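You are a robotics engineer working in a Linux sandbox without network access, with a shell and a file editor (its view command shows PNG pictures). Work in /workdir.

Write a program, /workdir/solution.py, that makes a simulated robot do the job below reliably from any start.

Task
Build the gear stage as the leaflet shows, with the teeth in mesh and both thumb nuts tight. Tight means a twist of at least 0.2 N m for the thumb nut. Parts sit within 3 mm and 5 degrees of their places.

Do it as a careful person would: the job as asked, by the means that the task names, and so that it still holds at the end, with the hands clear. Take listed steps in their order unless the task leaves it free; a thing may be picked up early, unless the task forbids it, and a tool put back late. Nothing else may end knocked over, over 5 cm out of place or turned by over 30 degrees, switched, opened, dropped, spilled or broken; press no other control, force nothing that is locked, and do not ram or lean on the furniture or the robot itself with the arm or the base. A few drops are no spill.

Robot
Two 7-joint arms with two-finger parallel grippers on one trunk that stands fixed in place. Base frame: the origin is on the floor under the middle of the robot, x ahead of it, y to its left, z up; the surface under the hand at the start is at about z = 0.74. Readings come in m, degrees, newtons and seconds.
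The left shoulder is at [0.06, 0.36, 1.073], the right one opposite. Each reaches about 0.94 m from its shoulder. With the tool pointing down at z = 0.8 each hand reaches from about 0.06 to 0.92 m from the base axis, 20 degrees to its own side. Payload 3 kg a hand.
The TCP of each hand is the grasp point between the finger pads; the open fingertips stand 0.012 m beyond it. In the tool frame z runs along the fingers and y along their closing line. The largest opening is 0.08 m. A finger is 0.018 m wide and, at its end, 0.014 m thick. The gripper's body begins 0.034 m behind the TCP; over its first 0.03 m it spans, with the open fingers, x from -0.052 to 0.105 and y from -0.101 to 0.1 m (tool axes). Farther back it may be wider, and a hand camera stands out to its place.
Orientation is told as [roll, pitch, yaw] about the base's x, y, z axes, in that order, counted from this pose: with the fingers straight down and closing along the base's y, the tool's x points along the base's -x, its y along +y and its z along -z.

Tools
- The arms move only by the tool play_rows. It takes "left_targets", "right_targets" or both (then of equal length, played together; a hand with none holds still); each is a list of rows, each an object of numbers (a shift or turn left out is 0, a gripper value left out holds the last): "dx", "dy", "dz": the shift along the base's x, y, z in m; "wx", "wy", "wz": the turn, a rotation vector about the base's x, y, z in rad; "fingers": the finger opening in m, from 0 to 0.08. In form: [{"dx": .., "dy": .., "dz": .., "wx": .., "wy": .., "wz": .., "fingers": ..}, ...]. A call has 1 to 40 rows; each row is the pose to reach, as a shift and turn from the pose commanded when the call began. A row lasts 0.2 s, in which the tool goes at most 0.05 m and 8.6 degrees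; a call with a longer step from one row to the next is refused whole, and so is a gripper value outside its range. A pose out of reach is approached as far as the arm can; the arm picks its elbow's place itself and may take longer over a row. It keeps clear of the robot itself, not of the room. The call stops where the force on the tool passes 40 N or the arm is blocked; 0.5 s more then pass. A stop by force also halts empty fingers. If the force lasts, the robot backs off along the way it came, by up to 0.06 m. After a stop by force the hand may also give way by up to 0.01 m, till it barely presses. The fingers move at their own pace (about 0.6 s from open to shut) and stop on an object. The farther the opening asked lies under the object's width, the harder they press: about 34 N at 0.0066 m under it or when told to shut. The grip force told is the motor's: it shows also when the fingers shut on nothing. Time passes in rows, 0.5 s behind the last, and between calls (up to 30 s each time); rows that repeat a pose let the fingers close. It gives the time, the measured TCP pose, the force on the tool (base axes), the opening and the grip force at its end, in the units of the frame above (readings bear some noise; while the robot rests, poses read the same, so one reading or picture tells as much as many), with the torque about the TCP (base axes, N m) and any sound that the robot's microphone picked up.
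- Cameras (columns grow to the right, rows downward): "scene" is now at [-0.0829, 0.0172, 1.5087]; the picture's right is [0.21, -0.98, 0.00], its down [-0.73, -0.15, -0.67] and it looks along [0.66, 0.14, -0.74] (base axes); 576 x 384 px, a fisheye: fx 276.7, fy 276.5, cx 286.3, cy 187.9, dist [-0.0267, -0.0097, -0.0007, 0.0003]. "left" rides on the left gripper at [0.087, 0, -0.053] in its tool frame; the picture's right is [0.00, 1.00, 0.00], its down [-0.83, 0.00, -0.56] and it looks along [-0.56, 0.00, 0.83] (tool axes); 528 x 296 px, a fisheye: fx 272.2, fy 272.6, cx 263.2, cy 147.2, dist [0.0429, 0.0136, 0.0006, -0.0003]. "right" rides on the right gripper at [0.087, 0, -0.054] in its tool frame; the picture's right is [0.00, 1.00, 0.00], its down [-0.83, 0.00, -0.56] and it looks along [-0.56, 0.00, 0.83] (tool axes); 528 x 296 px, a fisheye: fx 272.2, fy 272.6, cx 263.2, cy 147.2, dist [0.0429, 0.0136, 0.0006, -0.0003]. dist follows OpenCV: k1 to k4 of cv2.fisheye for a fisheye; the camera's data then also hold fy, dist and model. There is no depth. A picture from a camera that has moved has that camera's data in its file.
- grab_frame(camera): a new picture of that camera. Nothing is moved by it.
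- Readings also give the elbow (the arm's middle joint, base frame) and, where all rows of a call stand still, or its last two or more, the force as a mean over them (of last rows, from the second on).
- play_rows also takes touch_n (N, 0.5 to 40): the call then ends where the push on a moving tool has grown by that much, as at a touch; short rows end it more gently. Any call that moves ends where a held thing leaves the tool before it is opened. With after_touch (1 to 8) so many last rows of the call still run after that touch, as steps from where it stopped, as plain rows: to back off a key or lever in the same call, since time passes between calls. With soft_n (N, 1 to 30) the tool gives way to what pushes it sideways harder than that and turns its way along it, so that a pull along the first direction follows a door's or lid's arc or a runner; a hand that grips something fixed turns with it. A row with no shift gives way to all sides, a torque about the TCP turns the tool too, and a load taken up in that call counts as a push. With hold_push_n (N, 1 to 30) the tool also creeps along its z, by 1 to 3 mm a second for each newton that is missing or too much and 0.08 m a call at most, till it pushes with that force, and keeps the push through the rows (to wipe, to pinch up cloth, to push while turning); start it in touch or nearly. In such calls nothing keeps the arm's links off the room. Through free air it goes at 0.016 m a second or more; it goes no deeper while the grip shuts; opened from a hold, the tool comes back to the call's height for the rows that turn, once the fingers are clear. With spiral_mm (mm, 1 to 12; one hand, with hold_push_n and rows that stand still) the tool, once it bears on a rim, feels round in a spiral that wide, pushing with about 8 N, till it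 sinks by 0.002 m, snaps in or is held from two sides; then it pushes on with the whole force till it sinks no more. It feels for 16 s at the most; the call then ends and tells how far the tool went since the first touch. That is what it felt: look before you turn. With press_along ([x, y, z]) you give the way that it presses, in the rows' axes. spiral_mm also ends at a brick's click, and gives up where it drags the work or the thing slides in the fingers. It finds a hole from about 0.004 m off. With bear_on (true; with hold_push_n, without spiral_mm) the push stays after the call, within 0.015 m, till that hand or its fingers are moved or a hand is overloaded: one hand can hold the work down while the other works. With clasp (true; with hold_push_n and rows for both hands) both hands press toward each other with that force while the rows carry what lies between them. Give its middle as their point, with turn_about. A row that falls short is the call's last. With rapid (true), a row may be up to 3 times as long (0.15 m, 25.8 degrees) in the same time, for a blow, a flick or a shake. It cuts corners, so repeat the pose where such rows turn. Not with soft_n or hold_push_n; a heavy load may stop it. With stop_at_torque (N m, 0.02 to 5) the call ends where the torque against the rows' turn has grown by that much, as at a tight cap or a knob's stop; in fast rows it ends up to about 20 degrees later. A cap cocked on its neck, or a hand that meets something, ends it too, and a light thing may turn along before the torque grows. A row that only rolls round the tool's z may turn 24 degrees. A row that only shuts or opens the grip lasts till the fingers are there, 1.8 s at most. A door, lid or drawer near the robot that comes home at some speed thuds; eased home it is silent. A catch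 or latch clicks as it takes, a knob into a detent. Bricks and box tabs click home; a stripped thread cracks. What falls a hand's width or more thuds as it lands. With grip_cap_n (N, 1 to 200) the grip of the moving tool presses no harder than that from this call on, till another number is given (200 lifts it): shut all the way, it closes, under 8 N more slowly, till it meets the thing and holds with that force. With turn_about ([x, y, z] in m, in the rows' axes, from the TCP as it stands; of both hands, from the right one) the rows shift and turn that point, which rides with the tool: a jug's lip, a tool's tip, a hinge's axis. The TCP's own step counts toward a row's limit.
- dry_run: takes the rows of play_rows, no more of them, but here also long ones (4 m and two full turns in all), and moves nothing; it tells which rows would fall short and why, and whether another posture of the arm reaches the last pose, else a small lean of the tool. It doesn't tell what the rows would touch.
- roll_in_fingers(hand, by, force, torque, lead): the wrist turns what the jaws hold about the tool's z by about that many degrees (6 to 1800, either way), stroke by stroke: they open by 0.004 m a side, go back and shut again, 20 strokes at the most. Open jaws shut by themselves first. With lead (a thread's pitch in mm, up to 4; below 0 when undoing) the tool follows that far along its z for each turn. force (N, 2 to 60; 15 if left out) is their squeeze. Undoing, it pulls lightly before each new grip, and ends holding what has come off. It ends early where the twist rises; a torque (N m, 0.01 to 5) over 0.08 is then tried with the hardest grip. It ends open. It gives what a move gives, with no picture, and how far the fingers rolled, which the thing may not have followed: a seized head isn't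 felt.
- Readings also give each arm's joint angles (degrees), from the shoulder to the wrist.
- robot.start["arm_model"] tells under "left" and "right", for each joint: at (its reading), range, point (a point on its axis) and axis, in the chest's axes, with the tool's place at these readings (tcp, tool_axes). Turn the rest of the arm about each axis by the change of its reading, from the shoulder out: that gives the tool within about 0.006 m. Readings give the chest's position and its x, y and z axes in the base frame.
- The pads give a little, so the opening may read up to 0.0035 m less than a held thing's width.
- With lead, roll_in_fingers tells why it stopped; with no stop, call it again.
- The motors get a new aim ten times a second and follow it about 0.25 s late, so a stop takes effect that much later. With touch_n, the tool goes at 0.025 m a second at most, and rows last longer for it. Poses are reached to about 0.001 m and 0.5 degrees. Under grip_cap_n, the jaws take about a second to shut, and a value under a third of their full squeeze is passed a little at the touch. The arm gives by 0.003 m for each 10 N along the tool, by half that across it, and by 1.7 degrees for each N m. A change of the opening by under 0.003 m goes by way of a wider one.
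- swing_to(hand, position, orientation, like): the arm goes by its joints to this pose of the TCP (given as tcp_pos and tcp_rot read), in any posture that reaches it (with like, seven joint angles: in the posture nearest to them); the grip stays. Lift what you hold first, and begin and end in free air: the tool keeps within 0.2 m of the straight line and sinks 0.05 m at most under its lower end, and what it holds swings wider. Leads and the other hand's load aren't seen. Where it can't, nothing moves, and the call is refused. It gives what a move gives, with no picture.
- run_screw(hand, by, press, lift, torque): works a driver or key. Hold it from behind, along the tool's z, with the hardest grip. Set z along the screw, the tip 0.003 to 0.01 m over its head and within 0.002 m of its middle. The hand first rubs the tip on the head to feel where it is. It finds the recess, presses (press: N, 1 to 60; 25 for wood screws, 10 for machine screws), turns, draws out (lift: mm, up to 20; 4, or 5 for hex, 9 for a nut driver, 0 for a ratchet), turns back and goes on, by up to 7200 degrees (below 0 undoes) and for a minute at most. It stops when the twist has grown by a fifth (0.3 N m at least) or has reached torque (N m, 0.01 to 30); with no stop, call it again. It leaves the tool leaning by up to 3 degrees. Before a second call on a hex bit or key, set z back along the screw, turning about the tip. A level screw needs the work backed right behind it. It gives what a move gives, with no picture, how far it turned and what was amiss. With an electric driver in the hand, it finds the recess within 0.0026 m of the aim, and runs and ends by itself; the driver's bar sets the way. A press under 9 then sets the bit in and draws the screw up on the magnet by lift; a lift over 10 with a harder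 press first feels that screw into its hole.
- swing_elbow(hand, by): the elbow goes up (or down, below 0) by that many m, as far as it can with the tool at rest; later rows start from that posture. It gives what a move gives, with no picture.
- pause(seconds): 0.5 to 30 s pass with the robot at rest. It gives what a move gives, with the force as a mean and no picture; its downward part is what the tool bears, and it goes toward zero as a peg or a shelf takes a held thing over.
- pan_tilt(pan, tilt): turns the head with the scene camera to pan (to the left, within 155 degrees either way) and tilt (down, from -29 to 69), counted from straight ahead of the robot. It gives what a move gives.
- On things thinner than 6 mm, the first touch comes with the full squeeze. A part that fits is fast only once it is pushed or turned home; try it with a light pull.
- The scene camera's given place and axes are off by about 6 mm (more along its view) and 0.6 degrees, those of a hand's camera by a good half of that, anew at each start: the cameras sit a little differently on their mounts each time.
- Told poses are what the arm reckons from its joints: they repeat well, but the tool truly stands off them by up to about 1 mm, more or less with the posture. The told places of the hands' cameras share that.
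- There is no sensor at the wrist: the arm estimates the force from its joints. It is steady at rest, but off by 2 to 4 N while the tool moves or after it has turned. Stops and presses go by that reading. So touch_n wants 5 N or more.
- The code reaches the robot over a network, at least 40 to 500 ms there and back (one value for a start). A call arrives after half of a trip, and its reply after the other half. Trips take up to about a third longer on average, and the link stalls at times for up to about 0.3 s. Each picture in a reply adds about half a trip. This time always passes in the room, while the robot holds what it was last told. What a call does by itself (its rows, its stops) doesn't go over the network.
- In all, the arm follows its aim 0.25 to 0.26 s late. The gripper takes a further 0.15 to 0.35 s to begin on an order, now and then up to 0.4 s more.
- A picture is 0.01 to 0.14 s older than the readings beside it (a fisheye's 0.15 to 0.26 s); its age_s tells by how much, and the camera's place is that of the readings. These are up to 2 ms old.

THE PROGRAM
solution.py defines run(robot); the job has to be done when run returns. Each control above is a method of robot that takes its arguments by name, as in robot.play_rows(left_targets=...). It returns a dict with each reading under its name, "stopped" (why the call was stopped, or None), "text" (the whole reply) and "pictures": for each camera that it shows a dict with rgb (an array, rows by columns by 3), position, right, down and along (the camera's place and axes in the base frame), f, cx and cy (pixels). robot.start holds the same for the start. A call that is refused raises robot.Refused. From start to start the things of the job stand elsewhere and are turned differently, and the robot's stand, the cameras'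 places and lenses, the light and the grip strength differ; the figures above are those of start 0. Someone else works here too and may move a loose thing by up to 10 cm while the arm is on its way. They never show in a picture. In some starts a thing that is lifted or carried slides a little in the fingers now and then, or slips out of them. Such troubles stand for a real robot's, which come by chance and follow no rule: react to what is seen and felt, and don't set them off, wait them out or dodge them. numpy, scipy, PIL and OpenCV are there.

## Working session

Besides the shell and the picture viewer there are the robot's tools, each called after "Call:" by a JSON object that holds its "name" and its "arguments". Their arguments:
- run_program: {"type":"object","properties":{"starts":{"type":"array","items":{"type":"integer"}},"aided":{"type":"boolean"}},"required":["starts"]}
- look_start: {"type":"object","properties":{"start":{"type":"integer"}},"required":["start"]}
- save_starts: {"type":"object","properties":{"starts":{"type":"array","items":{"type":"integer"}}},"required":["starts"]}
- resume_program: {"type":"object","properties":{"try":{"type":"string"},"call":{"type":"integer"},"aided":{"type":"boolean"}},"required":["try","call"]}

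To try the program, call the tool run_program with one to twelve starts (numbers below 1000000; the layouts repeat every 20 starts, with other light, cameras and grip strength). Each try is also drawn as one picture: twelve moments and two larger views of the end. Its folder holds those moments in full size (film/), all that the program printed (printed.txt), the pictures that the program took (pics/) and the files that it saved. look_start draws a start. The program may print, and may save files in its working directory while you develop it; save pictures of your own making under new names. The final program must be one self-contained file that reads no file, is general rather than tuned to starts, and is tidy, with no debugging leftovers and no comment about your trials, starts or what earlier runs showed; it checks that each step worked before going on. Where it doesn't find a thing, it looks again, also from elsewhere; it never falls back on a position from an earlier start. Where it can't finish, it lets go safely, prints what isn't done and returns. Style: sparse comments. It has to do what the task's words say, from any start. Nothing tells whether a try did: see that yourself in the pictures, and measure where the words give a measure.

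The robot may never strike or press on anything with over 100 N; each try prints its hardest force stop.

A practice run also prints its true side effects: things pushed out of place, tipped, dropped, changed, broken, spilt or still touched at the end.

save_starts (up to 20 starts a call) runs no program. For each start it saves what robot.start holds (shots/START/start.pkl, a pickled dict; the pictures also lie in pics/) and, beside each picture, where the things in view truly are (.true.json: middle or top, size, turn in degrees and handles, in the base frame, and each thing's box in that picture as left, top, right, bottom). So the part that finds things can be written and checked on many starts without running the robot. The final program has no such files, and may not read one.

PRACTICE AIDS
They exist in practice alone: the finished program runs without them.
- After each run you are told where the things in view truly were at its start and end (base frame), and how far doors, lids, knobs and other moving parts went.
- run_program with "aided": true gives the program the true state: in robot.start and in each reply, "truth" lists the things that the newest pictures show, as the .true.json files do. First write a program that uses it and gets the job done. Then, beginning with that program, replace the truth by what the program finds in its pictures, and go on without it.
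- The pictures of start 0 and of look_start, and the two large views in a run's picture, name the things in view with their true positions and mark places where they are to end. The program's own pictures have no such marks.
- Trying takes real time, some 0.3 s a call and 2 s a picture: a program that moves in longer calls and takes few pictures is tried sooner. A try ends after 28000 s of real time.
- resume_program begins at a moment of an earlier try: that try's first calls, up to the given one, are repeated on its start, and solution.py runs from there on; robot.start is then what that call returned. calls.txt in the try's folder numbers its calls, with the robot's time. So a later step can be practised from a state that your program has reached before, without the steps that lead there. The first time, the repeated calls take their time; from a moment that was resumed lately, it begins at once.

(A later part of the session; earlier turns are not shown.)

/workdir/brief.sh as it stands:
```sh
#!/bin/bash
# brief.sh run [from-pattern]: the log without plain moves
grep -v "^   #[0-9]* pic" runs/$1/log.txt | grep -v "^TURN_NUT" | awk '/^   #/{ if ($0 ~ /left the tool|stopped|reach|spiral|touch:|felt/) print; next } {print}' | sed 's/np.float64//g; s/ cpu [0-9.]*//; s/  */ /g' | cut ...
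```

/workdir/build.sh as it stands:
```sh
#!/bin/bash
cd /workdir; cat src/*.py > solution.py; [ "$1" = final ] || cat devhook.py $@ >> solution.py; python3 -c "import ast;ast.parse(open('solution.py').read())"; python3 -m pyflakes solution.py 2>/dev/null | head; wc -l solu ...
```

Call:
{"name": "run_program", "arguments": {"starts": [144,121,122,127,130,133], "aided": true}}

```text
start 144: the program ran to its end; ended at 493 s after 276 calls; force stops 0; side effects: none; picture: runs/047_start144/film.png
truly, at the start (base frame, m): axle pin middle [0.54, 0.09, 0.778], turned -90.0 degrees; axle pin middle [0.54, 0.14, 0.778], turned -90.0 degrees; axle pin middle [0.54, 0.19, 0.778], turned -90.0 degrees; brass pinion middle [0.432, -0.242, 0.754], turned -80.0 degrees; double gear middle [0.448, 0.25, 0.757], turned 164.0 degrees; output gear middle [0.48, -0.418, 0.756], turned -19.0 degrees; short spacer middle [0.285, -0.128, 0.745], turned 63.0 degrees; short spacer middle [0.492, -0.181, 0.754], turned 102.0 degrees; long spacer middle [0.627, 0.183, 0.751], turned 68.0 degrees; bridge bar middle [0.535, -0.08, 0.765], turned -90.0 degrees; thumb nut middle [0.327, -0.177, 0.757], turned -179.0 degrees; thumb nut middle [0.572, -0.22, 0.757], turned -7.0 degrees; gear stage leaflet middle [0.725, -0.203, 0.873], turned -88.0 degrees; gear kit board middle [0.455, -0.08, 0.754], turned -90.0 degrees; gear plate middle [0.405, -0.08, 0.79], turned -90.0 degrees
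truly, at the end (base frame, m): axle pin middle [0.405, -0.038, 0.792], turned 131.0 degrees; axle pin middle [0.405, -0.08, 0.792], turned -90.0 degrees; axle pin middle [0.405, -0.122, 0.792], turned 165.0 degrees; brass pinion middle [0.432, -0.242, 0.754], turned -80.0 degrees; double gear middle [0.448, 0.25, 0.757], turned 164.0 degrees; output gear middle [0.48, -0.418, 0.756], turned -19.0 degrees; short spacer middle [0.285, -0.128, 0.745], turned 63.0 degrees; short spacer middle [0.492, -0.181, 0.754], turned 102.0 degrees; long spacer middle [0.627, 0.183, 0.751], turned 68.0 degrees; bridge bar middle [0.535, -0.08, 0.765], turned -90.0 degrees; thumb nut middle [0.327, -0.177, 0.757], turned -179.0 degrees; thumb nut middle [0.572, -0.22, 0.757], turned -7.0 degrees
pin: the pin is not in the fingers
(drop pin)
pin: the pin is not in the fingers
pin: the pin is not in the fingers
pin: the pin is not in the fingers
(drop pin)
pin: the pin is not in the fingers
Stopped: (test ends after the pins). Not in place: pinion, short spacer, double gear, output gear, long spacer, short spacer, bar, nut, nut.
t 493 calls 276 pics 71 cpu 63 mem 597

start 121: the program ran to its end; ended at 1149 s after 606 calls; force stops 0; side effects: none; picture: runs/047_start121/film.png
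truly, at the start (base frame, m): axle pin middle [0.54, 0.09, 0.778], turned -90.0 degrees; axle pin middle [0.54, 0.14, 0.778], turned -90.0 degrees; axle pin middle [0.54, 0.19, 0.778], turned -90.0 degrees; brass pinion middle [0.581, -0.124, 0.754], turned 164.0 degrees; double gear middle [0.528, 0.335, 0.75], turned 57.0 degrees; output gear middle [0.311, -0.374, 0.759], turned 25.0 degrees; short spacer middle [0.644, -0.318, 0.745], turned -13.0 degrees; short spacer middle [0.543, 0.055, 0.754], turned 39.0 degrees; long spacer middle [0.446, 0.083, 0.76], turned -54.0 degrees; bridge bar middle [0.535, -0.08, 0.765], turned -90.0 degrees; thumb nut middle [0.54, -0.221, 0.757], turned -173.0 degrees; thumb nut middle [0.281, -0.128, 0.748], turned -47.0 degrees; gear plate middle [0.405, -0.08, 0.79], turned -90.0 degrees; gear kit board middle [0.455, -0.08, 0.754], turned -90.0 degrees; gear stage leaflet middle [0.739, -0.045, 0.873], turned -87.0 degrees
truly, at the end (base frame, m): axle pin middle [0.405, -0.038, 0.792], turned 147.0 degrees; axle pin middle [0.534, -0.115, 0.754], turned -67.0 degrees; axle pin middle [0.405, -0.08, 0.792], turned -90.0 degrees; brass pinion middle [0.581, -0.124, 0.754], turned 164.0 degrees; double gear middle [0.528, 0.335, 0.75], turned 57.0 degrees; output gear middle [0.311, -0.374, 0.759], turned 25.0 degrees; short spacer middle [0.644, -0.318, 0.745], turned -13.0 degrees; short spacer middle [0.543, 0.055, 0.754], turned 39.0 degrees; long spacer middle [0.446, 0.083, 0.76], turned -54.0 degrees; bridge bar middle [0.535, -0.08, 0.765], turned -90.0 degrees; thumb nut middle [0.54, -0.221, 0.757], turned -173.0 degrees; thumb nut middle [0.281, -0.128, 0.748], turned -47.0 degrees
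(drop pin)
pin: the pin is not in the fingers
(drop pin)
pin: the pin is not in the fingers
(drop pin)
pin: the pin is not in the fingers
pin: the pin is not in the fingers
Stopped: no pin was found. Not in place: pin, pinion, short spacer, double gear, output gear, long spacer, short spacer, bar, nut, nut.
t 1149 calls 606 pics 202 cpu 171 mem 608

start 122: the program ran to its end; ended at 288 s after 151 calls; force stops 0; side effects: none; picture: runs/047_start122/film.png
truly, at the start (base frame, m): axle pin middle [0.69, 0.19, 0.778], turned -90.0 degrees; axle pin middle [0.69, 0.24, 0.778], turned -90.0 degrees; axle pin middle [0.69, 0.29, 0.778], turned -90.0 degrees; brass pinion middle [0.748, -0.056, 0.753], turned -104.0 degrees; double gear middle [0.612, 0.286, 0.759], turned 33.0 degrees; output gear middle [0.482, -0.211, 0.759], turned -40.0 degrees; short spacer middle [0.62, -0.291, 0.754], turned 81.0 degrees; short spacer middle [0.468, -0.005, 0.754], turned -24.0 degrees; long spacer middle [0.735, 0.336, 0.76], turned -17.0 degrees; bridge bar middle [0.685, 0.02, 0.765], turned -90.0 degrees; thumb nut middle [0.741, -0.179, 0.757], turned 175.0 degrees; thumb nut middle [0.456, -0.093, 0.752], turned -95.0 degrees; gear plate middle [0.555, 0.02, 0.79], turned -90.0 degrees; gear kit board middle [0.605, 0.02, 0.754], turned -90.0 degrees; gear stage leaflet middle [0.913, 0.087, 0.873], turned -79.0 degrees
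truly, at the end (base frame, m): axle pin middle [0.555, 0.062, 0.792], turned -104.0 degrees; axle pin middle [0.555, 0.02, 0.792], turned -121.0 degrees; axle pin middle [0.555, -0.023, 0.792], turned -92.0 degrees; brass pinion middle [0.748, -0.056, 0.753], turned -104.0 degrees; double gear middle [0.533, 0.261, 0.759], turned 33.0 degrees; output gear middle [0.482, -0.211, 0.759], turned -40.0 degrees; short spacer middle [0.62, -0.291, 0.754], turned 81.0 degrees; short spacer middle [0.468, -0.005, 0.754], turned -24.0 degrees; long spacer middle [0.735, 0.336, 0.76], turned -17.0 degrees; bridge bar middle [0.685, 0.02, 0.765], turned -90.0 degrees; thumb nut middle [0.741, -0.179, 0.757], turned 175.0 degrees; thumb nut middle [0.456, -0.093, 0.752], turned -95.0 degrees
(drop pin)
pin: the pin is not in the fingers
(drop pin)
pin: the pin is not in the fingers
Stopped: (test ends after the pins). Not in place: pinion, short spacer, double gear, output gear, long spacer, short spacer, bar, nut, nut.
t 288 calls 151 pics 43 cpu 46 mem 599

start 127: the program ran to its end; ended at 261 s after 154 calls; force stops 0; side effects: none; picture: runs/047_start127/film.png
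truly, at the start (base frame, m): axle pin middle [0.59, 0.19, 0.778], turned -90.0 degrees; axle pin middle [0.59, 0.24, 0.778], turned -90.0 degrees; axle pin middle [0.59, 0.29, 0.778], turned -90.0 degrees; brass pinion middle [0.632, 0.146, 0.754], turned -170.0 degrees; double gear middle [0.445, 0.228, 0.759], turned -56.0 degrees; output gear middle [0.404, -0.245, 0.759], turned -144.0 degrees; short spacer middle [0.523, -0.051, 0.754], turned -176.0 degrees; short spacer middle [0.545, 0.18, 0.754], turned 55.0 degrees; long spacer middle [0.566, 0.352, 0.751], turned 140.0 degrees; bridge bar middle [0.585, 0.02, 0.765], turned -90.0 degrees; thumb nut middle [0.59, -0.308, 0.752], turned 66.0 degrees; thumb nut middle [0.328, -0.12, 0.748], turned -114.0 degrees; gear stage leaflet middle [0.798, -0.051, 0.873], turned -85.0 degrees; gear plate middle [0.455, 0.02, 0.79], turned -90.0 degrees; gear kit board middle [0.505, 0.02, 0.754], turned -90.0 degrees
truly, at the end (base frame, m): axle pin middle [0.455, 0.062, 0.792], turned -105.0 degrees; axle pin middle [0.455, 0.02, 0.792], turned 64.0 degrees; axle pin middle [0.455, -0.023, 0.792], turned -90.0 degrees; brass pinion middle [0.632, 0.146, 0.754], turned -170.0 degrees; double gear middle [0.445, 0.228, 0.759], turned -56.0 degrees; output gear middle [0.404, -0.245, 0.759], turned -144.0 degrees; short spacer middle [0.523, -0.051, 0.754], turned -176.0 degrees; short spacer middle [0.545, 0.18, 0.754], turned 55.0 degrees; bridge bar middle [0.585, 0.02, 0.765], turned -90.0 degrees; thumb nut middle [0.59, -0.308, 0.752], turned 66.0 degrees; thumb nut middle [0.328, -0.12, 0.748], turned -114.0 degrees
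(drop pin)
pin: the pin is not in the fingers
Stopped: (test ends after the pins). Not in place: pinion, short spacer, double gear, output gear, long spacer, short spacer, bar, nut, nut.
t 261 calls 154 pics 46 cpu 48 mem 604

start 130: the program ran to its end; ended at 407 s after 219 calls; force stops 0; side effects: none; picture: runs/047_start130/film.png
truly, at the start (base frame, m): axle pin middle [0.54, 0.09, 0.778], turned -90.0 degrees; axle pin middle [0.54, 0.14, 0.778], turned -90.0 degrees; axle pin middle [0.54, 0.19, 0.778], turned -90.0 degrees; brass pinion middle [0.488, -0.244, 0.754], turned -44.0 degrees; double gear middle [0.307, 0.118, 0.758], turned -104.0 degrees; output gear middle [0.464, -0.367, 0.759], turned -172.0 degrees; short spacer middle [0.318, -0.075, 0.754], turned 116.0 degrees; short spacer middle [0.336, -0.38, 0.754], turned -132.0 degrees; long spacer middle [0.579, -0.073, 0.76], turned -77.0 degrees; bridge bar middle [0.535, -0.08, 0.765], turned -90.0 degrees; thumb nut middle [0.58, -0.288, 0.757], turned 167.0 degrees; thumb nut middle [0.57, -0.383, 0.757], turned -136.0 degrees; gear plate middle [0.405, -0.08, 0.79], turned -90.0 degrees; gear kit board middle [0.455, -0.08, 0.754], turned -90.0 degrees; gear stage leaflet middle [0.759, -0.078, 0.873], turned -89.0 degrees
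truly, at the end (base frame, m): axle pin middle [0.405, -0.038, 0.792], turned -95.0 degrees; axle pin middle [0.405, -0.08, 0.792], turned -105.0 degrees; axle pin middle [0.405, -0.123, 0.792], turned -120.0 degrees; brass pinion middle [0.488, -0.244, 0.754], turned -44.0 degrees; double gear middle [0.307, 0.118, 0.758], turned -104.0 degrees; output gear middle [0.464, -0.367, 0.759], turned -172.0 degrees; short spacer middle [0.318, -0.075, 0.754], turned 116.0 degrees; short spacer middle [0.336, -0.38, 0.754], turned -132.0 degrees; long spacer middle [0.579, -0.073, 0.76], turned -77.0 degrees; bridge bar middle [0.535, -0.08, 0.765], turned -90.0 degrees; thumb nut middle [0.58, -0.288, 0.757], turned 167.0 degrees; thumb nut middle [0.57, -0.383, 0.757], turned -136.0 degrees
(drop pin)
pin: the pin is not in the fingers
(drop pin)
pin: the pin is not in the fingers
(drop pin)
pin: the pin is not in the fingers
Stopped: (test ends after the pins). Not in place: pinion, short spacer, double gear, output gear, long spacer, short spacer, bar, nut, nut.
t 407 calls 219 pics 63 cpu 58 mem 611

start 133: the program ran to its end; ended at 433 s after 243 calls; force stops 0; side effects: none; picture: runs/047_start133/film.png
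truly, at the start (base frame, m): axle pin middle [0.64, 0.09, 0.778], turned -90.0 degrees; axle pin middle [0.64, 0.14, 0.778], turned -90.0 degrees; axle pin middle [0.64, 0.19, 0.778], turned -90.0 degrees; brass pinion middle [0.649, 0.247, 0.751], turned -179.0 degrees; double gear middle [0.484, 0.25, 0.757], turned -62.0 degrees; output gear middle [0.549, -0.474, 0.75], turned -113.0 degrees; short spacer middle [0.594, -0.202, 0.754], turned 166.0 degrees; short spacer middle [0.434, -0.082, 0.754], turned 179.0 degrees; long spacer middle [0.388, -0.095, 0.751], turned -14.0 degrees; bridge bar middle [0.635, -0.08, 0.765], turned -90.0 degrees; thumb nut middle [0.688, -0.375, 0.757], turned 170.0 degrees; thumb nut middle [0.524, -0.265, 0.757], turned -123.0 degrees; gear stage leaflet middle [0.852, -0.177, 0.873], turned -91.0 degrees; gear kit board middle [0.555, -0.08, 0.754], turned -90.0 degrees; gear plate middle [0.505, -0.08, 0.79], turned -90.0 degrees
truly, at the end (base frame, m): axle pin middle [0.505, -0.038, 0.792], turned 76.0 degrees; axle pin middle [0.505, -0.08, 0.792], turned -71.0 degrees; axle pin middle [0.505, -0.123, 0.792], turned -105.0 degrees; brass pinion middle [0.649, 0.247, 0.751], turned -179.0 degrees; double gear middle [0.484, 0.25, 0.757], turned -62.0 degrees; output gear middle [0.549, -0.474, 0.75], turned -113.0 degrees; short spacer middle [0.594, -0.202, 0.754], turned 166.0 degrees; short spacer middle [0.434, -0.082, 0.754], turned 179.0 degrees; long spacer middle [0.388, -0.095, 0.751], turned -14.0 degrees; bridge bar middle [0.635, -0.08, 0.765], turned -90.0 degrees; thumb nut middle [0.688, -0.375, 0.757], turned 170.0 degrees; thumb nut middle [0.524, -0.265, 0.757], turned -123.0 degrees
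(drop pin)
pin: the pin is not in the fingers
pin: the pin is not in the fingers
(drop pin)
pin: the pin is not in the fingers
(drop pin)
pin: the pin is not in the fingers
Stopped: (test ends after the pins). Not in place: pinion, short spacer, double gear, output gear, long spacer, short spacer, bar, nut, nut.
t 433 calls 243 pics 69 cpu 62 mem 606
```

```bash
cd /workdir && wc -l src/*.py && ./brief.sh 047_start121 200 | tail -60
```

```text
  125 src/a_geom.py
   99 src/b_room.py
  199 src/c_view.py
   98 src/d_kit.py
  272 src/e_parts.py
  158 src/f_hand.py
  374 src/g_plan.py
  616 src/h_job.py
 1941 total
SCAN pin 
 pin 0.16 [0.5296 0.2239 0.778 ] lean 0 err [124.6 261.9 -14. ] tilt 180
SCAN pin 
 pin 0.11 [0.5238 0.2265 0.778 ] lean 0 err [118.8 264.5 -14. ] tilt 180
SCAN pin 
 pin 0.06 [0.5 0.2263 0.778 ] lean 0 err [ 95. 264.3 -14. ] tilt 180
SCAN pin 
 pin 0.13 [ 0.5194 -0.3855 0.778 ] lean 0 err [ -14.6 -270.5 24. ] tilt 90
SCAN pin
SCAN pin 
 pin 0.13 [ 0.6011 -0.083 0.7496] lean 82 err [67.1 32. -4.4] tilt 90
SCAN pin 
 pin 0.14 [ 0.5949 -0.0799 0.7542] lean 90 err [60.9 35.1 0.2] tilt 90
SCAN pin 
 pin 0.12 [ 0.59 -0.0751 0.7542] lean 90 err [56. 39.9 0.2] tilt 90
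FIT_STANDING pin 6 0.0839 [ 0.8668 -0.669 8.3622] err [ 0.8 -43.2 8.4] tilt 0
FIT_STANDING pin 2 0.0716 [-0.0177 0.8798 1.2961] err [134.4 128.8 -12.7] tilt 180
FIT_STANDING pin 3 0.053 [ 0.2459 -0.019 16.2872] err [134.6 177.9 2.3] tilt 180
FIT_STANDING pin 2 0.0938 [ 0.5499 0.6174 15.1734] err [134.7 228.5 1.2] tilt 180
SCAN pin 
 pin 0.13 [ 0.234 -0.5993 0.7452] lean 90 err [-171. -519.3 -46.8] tilt 0 
 pin 0.12 [0.5934 0.204 0.7542] lean 90 err [188.4 242. -37.8] tilt 180 
 pin 0.12 [ 0.553 -0.4052 0.7496] lean 82 err [ 19. -290.2 -4.4] tilt 90
SCAN pin 
 pin 0.17 [ 0.241 -0.6007 0.7452] lean 90 err [-164. -520.7 -46.8] tilt 0
SCAN pin 
 pin 0.14 [ 0.2243 -0.5866 0.769 ] lean 0 err [-180.7 -506.6 -23. ] tilt 0
SCAN pin 
 pin 0.27 [ 0.2232 -0.5841 0.769 ] lean 0 err [-181.8 -504.1 -23. ] tilt 0
SCAN pin 
 pin 0.11 [0.5972 0.2089 0.75 ] lean 78 err [ 63.2 323.9 -4. ] tilt 90
SCAN pin 
 pin 0.14 [0.5994 0.204 0.7501] lean 80 err [194.4 242. -41.9] tilt 180
SCAN pin 
 pin 0.08 [0.5992 0.2053 0.7498] lean 83 
SCAN pin 
 pin 0.17 [ 0.5512 -0.4059 0.7512] lean 76 err [ 17.2 -290.9 -2.8] tilt 90
SCAN pin 
 pin 0.16 [ 0.5592 -0.4072 0.7483] lean 82 err [ 25.2 -292.2 -5.7] tilt 90
SCAN pin 
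 pin 0.14 [ 0.5638 -0.4022 0.7532] lean 82 
FIT_STANDING pin 2 0.109 [-0.73 -0.4559 0.5628] err [ -0.8 -43. 0.6] tilt 0
FIT_STANDING pin 3 0.1295 [-0.2755 -0.6069 16.2561] err [134.2 127.3 2.3] tilt 180
FIT_STANDING pin 3 0.196 [-0.1378 0.1716 8.7827] err [134.2 178.1 -5.2] tilt 180
FIT_STANDING pin 2 0.0659 [ 0.297 -0.0544 -3.4134] err [134.5 227.9 -17.4] tilt 180
SCAN pin 
 pin 0.12 [ 0.4202 -0.3939 0.7542] lean 90 err [-113.8 -278.9 0.2] tilt 90 
 pin 0.12 [ 0.4477 -0.0637 0.792 ] lean 0 err [42.7 16.3 0. ] tilt 0 
 pin 0.11 [ 0.4587 -0.0978 0.778 ] lean 0 err [ 53.7 -17.8 -14. ] tilt 0
SCAN pin 
 pin 0.11 [ 0.4005 -0.3851 0.778 ] lean 0 err [-133.5 -270.1 24. ] tilt 90
SCAN pin 
 pin 0.09 [ 0.4268 -0.3763 0.778 ] lean 0 err [-107.2 -261.3 24. ] tilt 90
SCAN pin 
 pin 0.14 [ 0.4255 -0.0578 0.792 ] lean 0 err [ 20.5 -19.8 0. ] tilt 180
SCAN pin 
 pin 0.08 [ 0.4647 -0.0527 0.778 ] lean 0 err [ 59.7 -14.7 -14. ] tilt 180
SCAN pin 
 pin 0.10 [ 0.4426 -0.0943 0.7668] lean 70 err [ 37.6 -14.3 -25.2] tilt 0
FAILED no pin was found
```

```bash
cd /workdir && ./build.sh final && cp solution.py tmp/final_v2.py && wc solution.py && sed -n 1,420p solution.py
```

```text
1941 solution.py
 1941 11887 97524 solution.py
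"""Builds the gear stage of the leaflet: pins, gears, spacers, bridge bar and thumb nuts."""
import collections
import copy
import functools
import itertools

import cv2
import numpy as np
from scipy.spatial.transform import Rotation

UP = np.array([0.0, 0.0, 1.0])
TOOL_DOWN = np.diag([-1.0, 1.0, -1.0])
CAMERA_PLACE = (0.0866, 0.0, -0.0535)

# The kit as it is laid out: origin on the table under the middle of the gear plate, y toward the motor label.
TABLE_Z, TABLE_X, TABLE_HALF = 0.74, 0.19, (0.35, 0.7)
BOARD_TOP, PLATE_RIM, PLATE_TOP, BUSH_TOP, SHOULDER, STUD_TOP = 0.009, 0.021, 0.023, 0.037, 0.070, 0.092
PIN_TOP, HOLDER_TOP, BAR_REST = 0.081, 0.029, 0.021
BOARD_X, BOARD_HALF, PLATE_HALF = 0.05, (0.14, 0.32), (0.042, 0.108)
AXLES = {"motor": 0.042, "middle": 0.0, "output": -0.042}
STUDS = (0.088, -0.088)
LABEL, LETTERING = (-0.0318, 0.0435), (-0.07, 0.26)
HOLDERS = [(0.135, 0.17), (0.135, 0.22), (0.135, 0.27)]
BAR_X, BAR_HALF = 0.13, (0.014, 0.106, 0.004)
LEAFLET_HALF, LEAFLET_LENGTH, LEAFLET_LEAN, LEAFLET_MARGIN = 0.21, 0.302, np.radians(29), 0.005

# Round parts as tiers of (radius, bottom, top, teeth) about their middle, and the radius of the bore.
SHAPES = {
    "pin": ([(0.005, -0.029, 0.029, 0)], 0.0),
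    "pinion": ([(0.016, -0.005, 0.005, 14)], 0.0052),
    "double gear": ([(0.030, -0.0105, -0.0005, 28), (0.016, -0.0005, 0.0105, 14)], 0.0052),
    "output gear": ([(0.030, -0.0105, -0.0005, 28), (0.0115, -0.0005, 0.0105, 0)], 0.0052),
    "short spacer": ([(0.009, -0.0055, 0.0055, 0)], 0.0054),
    "long spacer": ([(0.009, -0.011, 0.011, 0)], 0.0054),
    "nut": ([(0.0087, -0.008, -0.003, 0), (0.0128, -0.003, 0.008, 0)], 0.0041),
}

# For a hold from above: the height of the TCP over the part's middle, and the width between the pads.
GRIPS = {"pin": (0.016, 0.010), "pinion": (0.0085, 0.032), "double gear": (0.013, 0.032), "output gear": (0.013, 0.023),
         "short spacer": (0.008, 0.018), "long spacer": (0.0065, 0.018), "nut": (0.0075, 0.0256), "bar": (0.006, 0.028)}

# Colours as ranges of log(red / green), log(blue / green) and green.
STEEL, BLACK = ((-0.12, 0.13), (-0.22, 0.12), (45, 255)), ((-0.15, 0.15), (-0.2, 0.2), (0, 78))
COLOURS = {
    "pin": STEEL, "nut": STEEL, "short spacer": BLACK, "long spacer": BLACK,
    "pinion": ((0.0, 0.6), (-1.8, -0.5), (10, 255)),
    "double gear": ((-0.1, 0.15), (-0.3, 0.05), (55, 255)),
    "output gear": ((-1.4, -0.36), (0.33, 1.4), (0, 255)),
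    "bar": ((0.55, 1.6), (-1.8, -0.25), (0, 255)),
    "board": ((-0.36, -0.08), (0.0, 0.26), (40, 180)),
}


def unit(v):
    v = np.asarray(v, float)
    return v / (np.linalg.norm(v, axis=-1, keepdims=True) + 1e-12)


def turn(rotvec):
    return Rotation.from_rotvec(rotvec).as_matrix()


def yawed(degrees):
    return turn(np.multiply.outer(np.radians(degrees), UP))


def tool_axes(angles):
    """Tool axes for (roll, pitch, yaw) in degrees."""
    return Rotation.from_euler("xyz", angles, degrees=True).as_matrix() @ TOOL_DOWN


def lean_of(axis):
    return np.degrees(np.arccos(np.clip(axis[..., 2], -1, 1)))


def axes_along(z):
    """Right-handed axes whose third is z and whose second is level."""
    y = unit(np.cross(UP, z)) if abs(z[2]) < 0.99999 else np.array([0.0, 1.0, 0.0])
    return np.column_stack([np.cross(y, z), y, z])


def grid(middle, half, step=0.004):
    x, y = np.meshgrid(*(np.arange(-h, h + step / 2, step) for h in np.broadcast_to(half, 2)))
    return np.column_stack([x.ravel(), y.ravel()]) + middle[:2]


def raised(xy, z):
    return np.column_stack([xy, np.full(len(xy), z)])


class Frame:
    """A place with axes, or a stack of them."""

    def __init__(self, pos, axes=np.eye(3)):
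        self.pos, self.axes = np.array(pos, float), np.array(axes, float)

    def __getitem__(self, index):
        return Frame(self.pos[index], self.axes[index])

    def out(self, points):
        moved = np.asarray(points, float) @ self.axes.swapaxes(-1, -2)
        return moved + (self.pos if self.pos.ndim == 1 else self.pos[:, None])

    def into(self, points):
        return (np.asarray(points, float) - self.pos) @ self.axes

    def times(self, other):
        return Frame(self.pos + (self.axes @ other.pos[..., None])[..., 0], self.axes @ other.axes)

    def inverse(self):
        back = self.axes.swapaxes(-1, -2)
        return Frame(-(back @ self.pos[..., None])[..., 0], back)

    def nudged(self, change):
        """Shifted and turned by (x, y, z, rotation vector), both along the outer axes."""
        change = np.asarray(change, float)
        return Frame(self.pos + change[..., :3], turn(change[..., 3:6]) @ self.axes)

    @property
    def axis(self):
        return self.axes[..., 2]

    @property
    def yaw(self):
        return float(np.degrees(np.arctan2(self.axes[1, 0], self.axes[0, 0])))


class Box:
    def __init__(self, frame, middle, half, margin=0.0):
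        self.frame, self.half, self.margin = frame.times(Frame(middle)), np.array(half, float), margin
        self.reach = np.linalg.norm(half)

    def excess(self, local):
        return np.abs(local) - self.half

    def corners(self):
        return self.frame.out(corners(-self.half, self.half))

    def distance(self, points):
        q = self.excess(self.frame.into(points))
        return np.linalg.norm(np.maximum(q, 0), axis=-1) + np.minimum(q.max(-1), 0) - self.margin


class Cylinder(Box):
    def __init__(self, frame, xy, radius, bottom, top, margin=0.0):
        super().__init__(frame, (*xy, (bottom + top) / 2), (radius, (top - bottom) / 2), margin)

    def excess(self, local):
        return np.stack([np.hypot(local[..., 0], local[..., 1]), np.abs(local[..., 2])], -1) - self.half

    def corners(self):
        return self.frame.out([(*xy, z * self.half[1]) for xy in circle(self.half[0], sides=16) for z in (-1, 1)])


def solids_of(kind, frame):
    if kind == "bar":
        return [Box(frame, (0, 0, 0), BAR_HALF)]
    return [Cylinder(frame, (0, 0), r, bottom, top) for r, bottom, top, _ in SHAPES[kind][0]]


def plate_solids(plate):
    solids = [Box(plate, (0, 0, PLATE_TOP / 2), (*PLATE_HALF, PLATE_TOP / 2))]
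    solids += [Cylinder(plate, (0, y), 0.011, 0, BUSH_TOP) for y in AXLES.values()]
    return solids + [Cylinder(plate, (0, y), r, 0, top) for y in STUDS for r, top in ((0.008, SHOULDER), (0.004, STUD_TOP))]


def holder_solids(board):
    solids = [Cylinder(board, xy, 0.012, 0, HOLDER_TOP) for xy in HOLDERS]
    return solids + [Box(board, (BAR_X, y, BAR_REST / 2), (0.026, 0.005, BAR_REST / 2)) for y in (-0.06, 0.06)]


def ground_solids(board):
    return [Box(board, (0, 0, -0.1), (2, 2, 0.1)), Box(board, (BOARD_X, 0, 0), (*BOARD_HALF, BOARD_TOP))]


def leaflet_solids(leaflet, margin=LEAFLET_MARGIN):
    """The leaflet's frame lies on the middle of its lower edge, with x pointing behind it."""
    sheet = leaflet.times(Frame((0, 0, 0), turn((0, LEAFLET_LEAN, 0))))
    return [Box(sheet, (0.02, 0, LEAFLET_LENGTH / 2), (0.02, LEAFLET_HALF, LEAFLET_LENGTH / 2), margin),
            Box(leaflet, (0.17, 0, 0.12), (0.03, LEAFLET_HALF, 0.12), margin)]


def box_skin(low, high, spacing):
    ticks = [np.linspace(a, b, int(np.ceil((b - a) / spacing)) + 1) for a, b in zip(low, high)]
    points = np.stack(np.meshgrid(*ticks, indexing="ij"), -1).reshape(-1, 3)
    return points[(np.isclose(points, low) | np.isclose(points, high)).any(1)]


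def round_skin(radius, bottom, top, spacing):
    a = np.linspace(0, 2 * np.pi, int(2 * np.pi * radius / spacing) + 4)
    z = np.linspace(bottom, top, int((top - bottom) / spacing) + 2)
    return np.array([(radius * np.cos(t), radius * np.sin(t), h) for t in a for h in z])


def body_skin(spacing):
    """Points on the gripper's body, its camera and the wrist, in the tool frame."""
    camera = box_skin((-0.0135, -0.021, -0.0135), (0.0135, 0.021, 0.0135), spacing) @ turn((0, np.radians(-34), 0)).T
    lump = box_skin((0.0, -0.025, -0.16), (0.10, 0.025, -0.112), 0.015) @ yawed(135).T
    return np.vstack([
        box_skin((-0.022, -0.102, -0.042), (0.022, 0.102, -0.036), spacing),
        box_skin((-0.028, -0.104, -0.125), (0.028, 0.104, -0.046), 2 * spacing),
        box_skin((-0.053, -0.019, -0.086), (-0.03, 0.019, -0.045), spacing),
        box_skin((0.03, -0.006, -0.10), (0.08, 0.006, -0.068), spacing),
        camera + (0.094, 0, -0.068), lump,
        round_skin(0.05, -0.16, -0.10, 0.015), round_skin(0.068, -0.29, -0.165, 0.02)])


def finger_skin(narrow, wide):
    """Points on the room that the fingers sweep between two openings."""
    a, b = narrow / 2, wide / 2
    one = np.vstack([box_skin((-0.009, a, -0.009), (0.009, b + 0.0145, 0.012), 0.003),
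                     box_skin((-0.0105, a + 0.004, -0.022), (0.0105, b + 0.021, -0.011), 0.004),
                     box_skin((-0.0105, a + 0.004, -0.037), (0.0105, b + 0.027, -0.022), 0.004)])
    return np.vstack([one, one * (1, -1, 1)])


BODY, COARSE_BODY = body_skin(0.004), body_skin(0.008)


def clearance(points, solids, enough=0.05):
    middle = points.mean(0)
    spread = np.linalg.norm(points - middle, axis=1).max()
    near = [s for s in solids if s.distance(middle) < spread + enough]
    return min([enough] + [s.distance(points).min() for s in near])


class View:
    """A hand camera's picture, straightened, with the direction of its edges as doubled angles."""

    FOCAL, SIZE = 300.0, (840, 480)
    CENTRE = np.array(SIZE) / 2

    def __init__(self, picture, eye, tcp, opening):
        axes = np.column_stack([picture[k] for k in ("right", "down", "along")])
        self.eye, self.tool = eye, Frame(tcp, Rotation.from_matrix(axes @ eye.told.axes.T).as_matrix())
        self.image = cv2.remap(picture["rgb"], *eye.maps, cv2.INTER_CUBIC, borderMode=cv2.BORDER_REPLICATE)
        self.seen = eye.inside & ~self.cover(eye.mount.inverse(), finger_hulls(opening), 4)
        self.open, self.fields = self.seen, {}

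    def without(self, solids):
        """This view with the known things blanked out."""
        rest = copy.copy(self)
        rest.seen = self.seen & ~self.cover(self.camera.inverse(), [s.corners() for s in solids], 1)
        rest.fields = {0: self.field(0) * rest.seen[..., None]}
        return rest

    @property
    def camera(self):
        return self.tool.times(self.eye.mount)

    def pixels(self, local):
        return local[..., :2] / np.maximum(local[..., 2:], 0.01) * self.FOCAL + self.CENTRE

    def cover(self, frame, hulls, grow=0):
        """The pixels that convex sets of points hide; the frame leads from their axes to the camera's."""
        mask = np.zeros(self.SIZE[::-1], np.uint8)
        for points in hulls:
            local = frame.out(points)
            if (local[:, 2] > 0.01).sum() > 2:
                outline = cv2.convexHull(np.round(self.pixels(local[local[:, 2] > 0.01])).astype(np.int32))
                cv2.fillConvexPoly(mask, outline, 1)
        return cv2.dilate(mask, np.ones((2 * grow + 1,) * 2, np.uint8)) > 0

    def field(self, blur):
        if blur not in self.fields:
            self.fields[blur] = cv2.GaussianBlur(self.field(0), (0, 0), blur) if blur else self.edges()
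        return self.fields[blur]

    def colour(self, name):
        """Three layers: where the picture has that colour, where it counts, and where it shows the room."""
        if name not in self.fields:
            smooth = cv2.GaussianBlur(np.float32(self.image) + 8, (0, 0), 1.0) * self.eye.gain
            tint = np.log(smooth / smooth[..., 1:2])
            tests = zip((tint[..., 0], tint[..., 2], smooth[..., 1] - 8), COLOURS[name])
            match = np.all([(low <= value) & (value <= high) for value, (low, high) in tests], 0)
            self.fields[name] = cv2.GaussianBlur(np.float32(np.dstack([match & self.seen, self.seen, self.open])), (0, 0), 1.0)
        return self.fields[name]

    def clutter(self, straight):
        """Where strong edges lie close together: of many directions as on a round part, or straight ones too."""
        strong = cv2.GaussianBlur(self.field(0) * np.clip(self.field(0)[..., 2:3] / 0.2 - 1.3, 0, 1), (0, 0), 6)
        return strong[..., 2] - (0 if straight else 0.9 * np.hypot(strong[..., 0], strong[..., 1]))

    def at(self, image, points):
        return lookup(image, self.pixels(self.camera.into(points)))

    def edges(self):
        def slopes(blur):
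            smooth = cv2.GaussianBlur(np.float32(self.image), (0, 0), blur)
            return cv2.Scharr(smooth, -1, 1, 0) / 32, cv2.Scharr(smooth, -1, 0, 1) / 32

        gx, gy = slopes(0.8)
        xx, yy, xy = (gx * gx).sum(2), (gy * gy).sum(2), (gx * gy).sum(2)
        peak = cv2.GaussianBlur(cv2.dilate(xx + yy, np.ones((3, 3))), (0, 0), 1.0)
        shading = sum((g * g).sum(2) for g in slopes(3.0))
        grain = 6 * np.median((xx + yy)[self.eye.inside]) + 3
        scale = self.seen * np.clip(1 - shading / (peak + 1e-6), 0, 1) / (peak + grain)
        return np.float32(np.dstack([(yy - xx) * scale, -2 * xy * scale, (xx + yy) * scale, self.seen]))


class Eye:
    """A hand camera's lens, its white balance by a picture of the table, and its mount as told and as found."""

    def __init__(self, picture):
        pixels = picture["rgb"].reshape(-1, 3) + 8.0
        light = pixels[np.argsort(pixels[:, 1])[len(pixels) // 2:-len(pixels) // 10]]
        self.gain = np.float32((167, 168, 160) / np.median(light, 0))
        self.told = self.mount = Frame(CAMERA_PLACE, Rotation.from_euler("xz", (-34.2, 90), degrees=True).as_matrix())
        lens = np.array([[picture["f"], 0, picture["cx"]], [0, picture["fy"], picture["cy"]], [0, 0, 1]])
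        plain = np.array([[View.FOCAL, 0, View.CENTRE[0]], [0, View.FOCAL, View.CENTRE[1]], [0, 0, 1]])
        self.maps = cv2.fisheye.initUndistortRectifyMap(lens, np.array(picture["dist"], float), np.eye(3), plain,
                                                        View.SIZE, cv2.CV_32FC1)
        height, width = picture["rgb"].shape[:2]
        self.inside = (np.abs(self.maps[0] - width / 2) < width / 2 - 3) & (np.abs(self.maps[1] - height / 2) < height / 2 - 3)


def finger_hulls(opening):
    a = opening / 2
    tip = corners((-0.009, a, -0.01), (0.009, a + 0.0145, 0.012))
    root = np.vstack([corners((-0.0105, a + 0.002, -0.012), (0.0105, a + 0.017, 0.0)),
                      corners((-0.0105, a + 0.006, -0.037), (0.0105, a + 0.03, -0.03))])
    return [points * (1, side, 1) for points in (tip, root) for side in (1, -1)]


def corners(low, high):
    return np.array(list(itertools.product(*zip(low, high))), float)


def lookup(image, pixels):
    """The image's values at a table of pixel positions; OpenCV takes only so many columns at once."""
    blocks = np.array_split(np.float32(pixels), pixels.shape[1] // 32000 + 1, axis=1)
    return np.concatenate([cv2.remap(image, block, None, cv2.INTER_LINEAR) for block in blocks], axis=1)


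PLAIN, ROUND, TOOTHED = range(3)


class Outline:
    """Short pieces of a thing's edges, each between two faces; a fold in a round wall shows only as its contour."""

    def __init__(self, *pieces, disc=None, balance=0.0):
        self.disc, self.balance = disc, balance
        self.middle, self.along, self.first, self.second, self.sort = (np.float32(np.concatenate(c)) for c in zip(*pieces))
        self.length = 0.5 * np.linalg.norm(self.along[self.sort != ROUND], axis=1).sum()

    def shown(self, eye):
        """Which pieces each eye sees; the disc (radius, height) hides what lies behind it."""
        first, second = (eye @ n.T > (n * self.middle).sum(1) for n in (self.first, self.second))
        shown = np.where(self.sort == ROUND, first ^ second, first | second)
        if self.disc:
            x, y, z = self.middle.T
            share = (self.disc[1] - z) / (eye[:, 2:] - z + 1e-9)
            shown &= (share < 0) | (np.hypot(x + share * (eye[:, :1] - x), y + share * (eye[:, 1:2] - y)) > self.disc[0])
        return shown

    def thinned(self, stride):
        columns = self.middle, self.along * stride, self.first, self.second, self.sort
        return Outline([column[::stride] for column in columns], disc=self.disc, balance=self.balance)

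    def agreement(self, view, frames, blur, camera=None):
        """For each frame, the length in pixels of the edges that the view bears out, and of all it should show."""
        local = (camera or view.camera).inverse().times(frames)
        axes, eye = np.float32(local.axes.swapaxes(1, 2)), np.float32(local.inverse().pos)
        middle, along = self.middle @ axes + np.float32(local.pos[:, None]), self.along @ axes
        depth = np.maximum(middle[..., 2], 0.01)
        x, y = middle[..., 0] / depth, middle[..., 1] / depth
        dx, dy = along[..., 0] - x * along[..., 2], along[..., 1] - y * along[..., 2]
        found = lookup(view.field(blur), np.dstack([x, y]) * np.float32(view.FOCAL) + np.float32(view.CENTRE))
        square = dx * dx + dy * dy + 1e-12
        length = self.shown(eye) * np.sqrt(square) * (view.FOCAL / depth)
        cos, sin = (dx * dx - dy * dy) / square, 2 * dx * dy / square
        match = found[..., 0] * cos + found[..., 1] * sin
        if blur > 1 and TOOTHED in self.sort:
            mixed = found[..., 2] - np.hypot(found[..., 0], found[..., 1])
            match = np.where(self.sort == TOOTHED, 0.5 * match + mixed, match)
        return [part.sum(1) - self.balance * np.hypot((part * cos).sum(1), (part * sin).sum(1))
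                for part in (length * match, length * found[..., 3])]


def loop(polygon, z, face, outward=1, piece=0.004, sort=PLAIN):
    """The edge where a level face (facing up for 1, down for -1) meets the wall round an anticlockwise polygon."""
    a = np.column_stack([polygon, np.full(len(polygon), z)])
    side = np.roll(a, -1, 0) - a
    count = np.ceil(np.linalg.norm(side, axis=1) / piece).astype(int)
    index = np.repeat(np.arange(len(a)), count)
    share = np.concatenate([(np.arange(n) + 0.5) / n for n in count])[:, None]
    middle, along = a[index] + side[index] * share, side[index] / count[index, None]
    wall = unit(middle * (1, 1, 0)) if sort == TOOTHED else unit(np.cross(along, UP))
    flat = np.tile(UP * face, (len(index), 1))
    return middle, along, flat, wall if outward > 0 else flat, np.full(len(index), sort)


def contour(radius, bottom, top, xy=(0, 0), sides=20, piece=0.005):
    count = int(np.ceil((top - bottom) / piece))
    angle, z = (g.ravel() for g in np.meshgrid(np.arange(sides) * 2 * np.pi / sides, (np.arange(count) + 0.5) / count))
    spoke = [np.column_stack([np.cos(angle + d), np.sin(angle + d), 0 * angle]) for d in (0, np.pi / sides, -np.pi / sides)]
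    middle = spoke[0] * radius + np.column_stack([0 * z + xy[0], 0 * z + xy[1], bottom + z * (top - bottom)])
    return middle, np.tile(UP * (top - bottom) / count, (len(z), 1)), spoke[1], spoke[2], np.full(len(z), ROUND)


def circle(radius, xy=(0, 0), sides=20):
    angle = np.arange(sides) * 2 * np.pi / sides
    return np.column_stack([np.cos(angle), np.sin(angle)]) * radius / np.cos(np.pi / sides) + xy


def rectangle(half, xy=(0, 0)):
    return np.array([(1, 1), (-1, 1), (-1, -1), (1, -1)]) * half[:2] + xy


def climb(score, spread, rounds=25, crowd=48, start=None):
    """The parameters with the best score, found by an evolution strategy that adapts its covariance."""
    spread = np.asarray(spread, float)
    random = np.random.default_rng(1)
    mean, shape = np.zeros(len(spread)) if start is None else np.array(start, float), np.eye(len(spread))
    weights = np.log(crowd // 4 + 0.5) - np.log(np.arange(1, crowd // 4 + 1))
    weights /= weights.sum()
    for _ in range(rounds):
        steps = random.standard_normal((crowd // 2, len(spread))) @ np.linalg.cholesky(shape).T
        steps = np.vstack([steps, -steps])
        best = steps[np.argsort(-score(mean + steps * spread))[:len(weights)]]
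```

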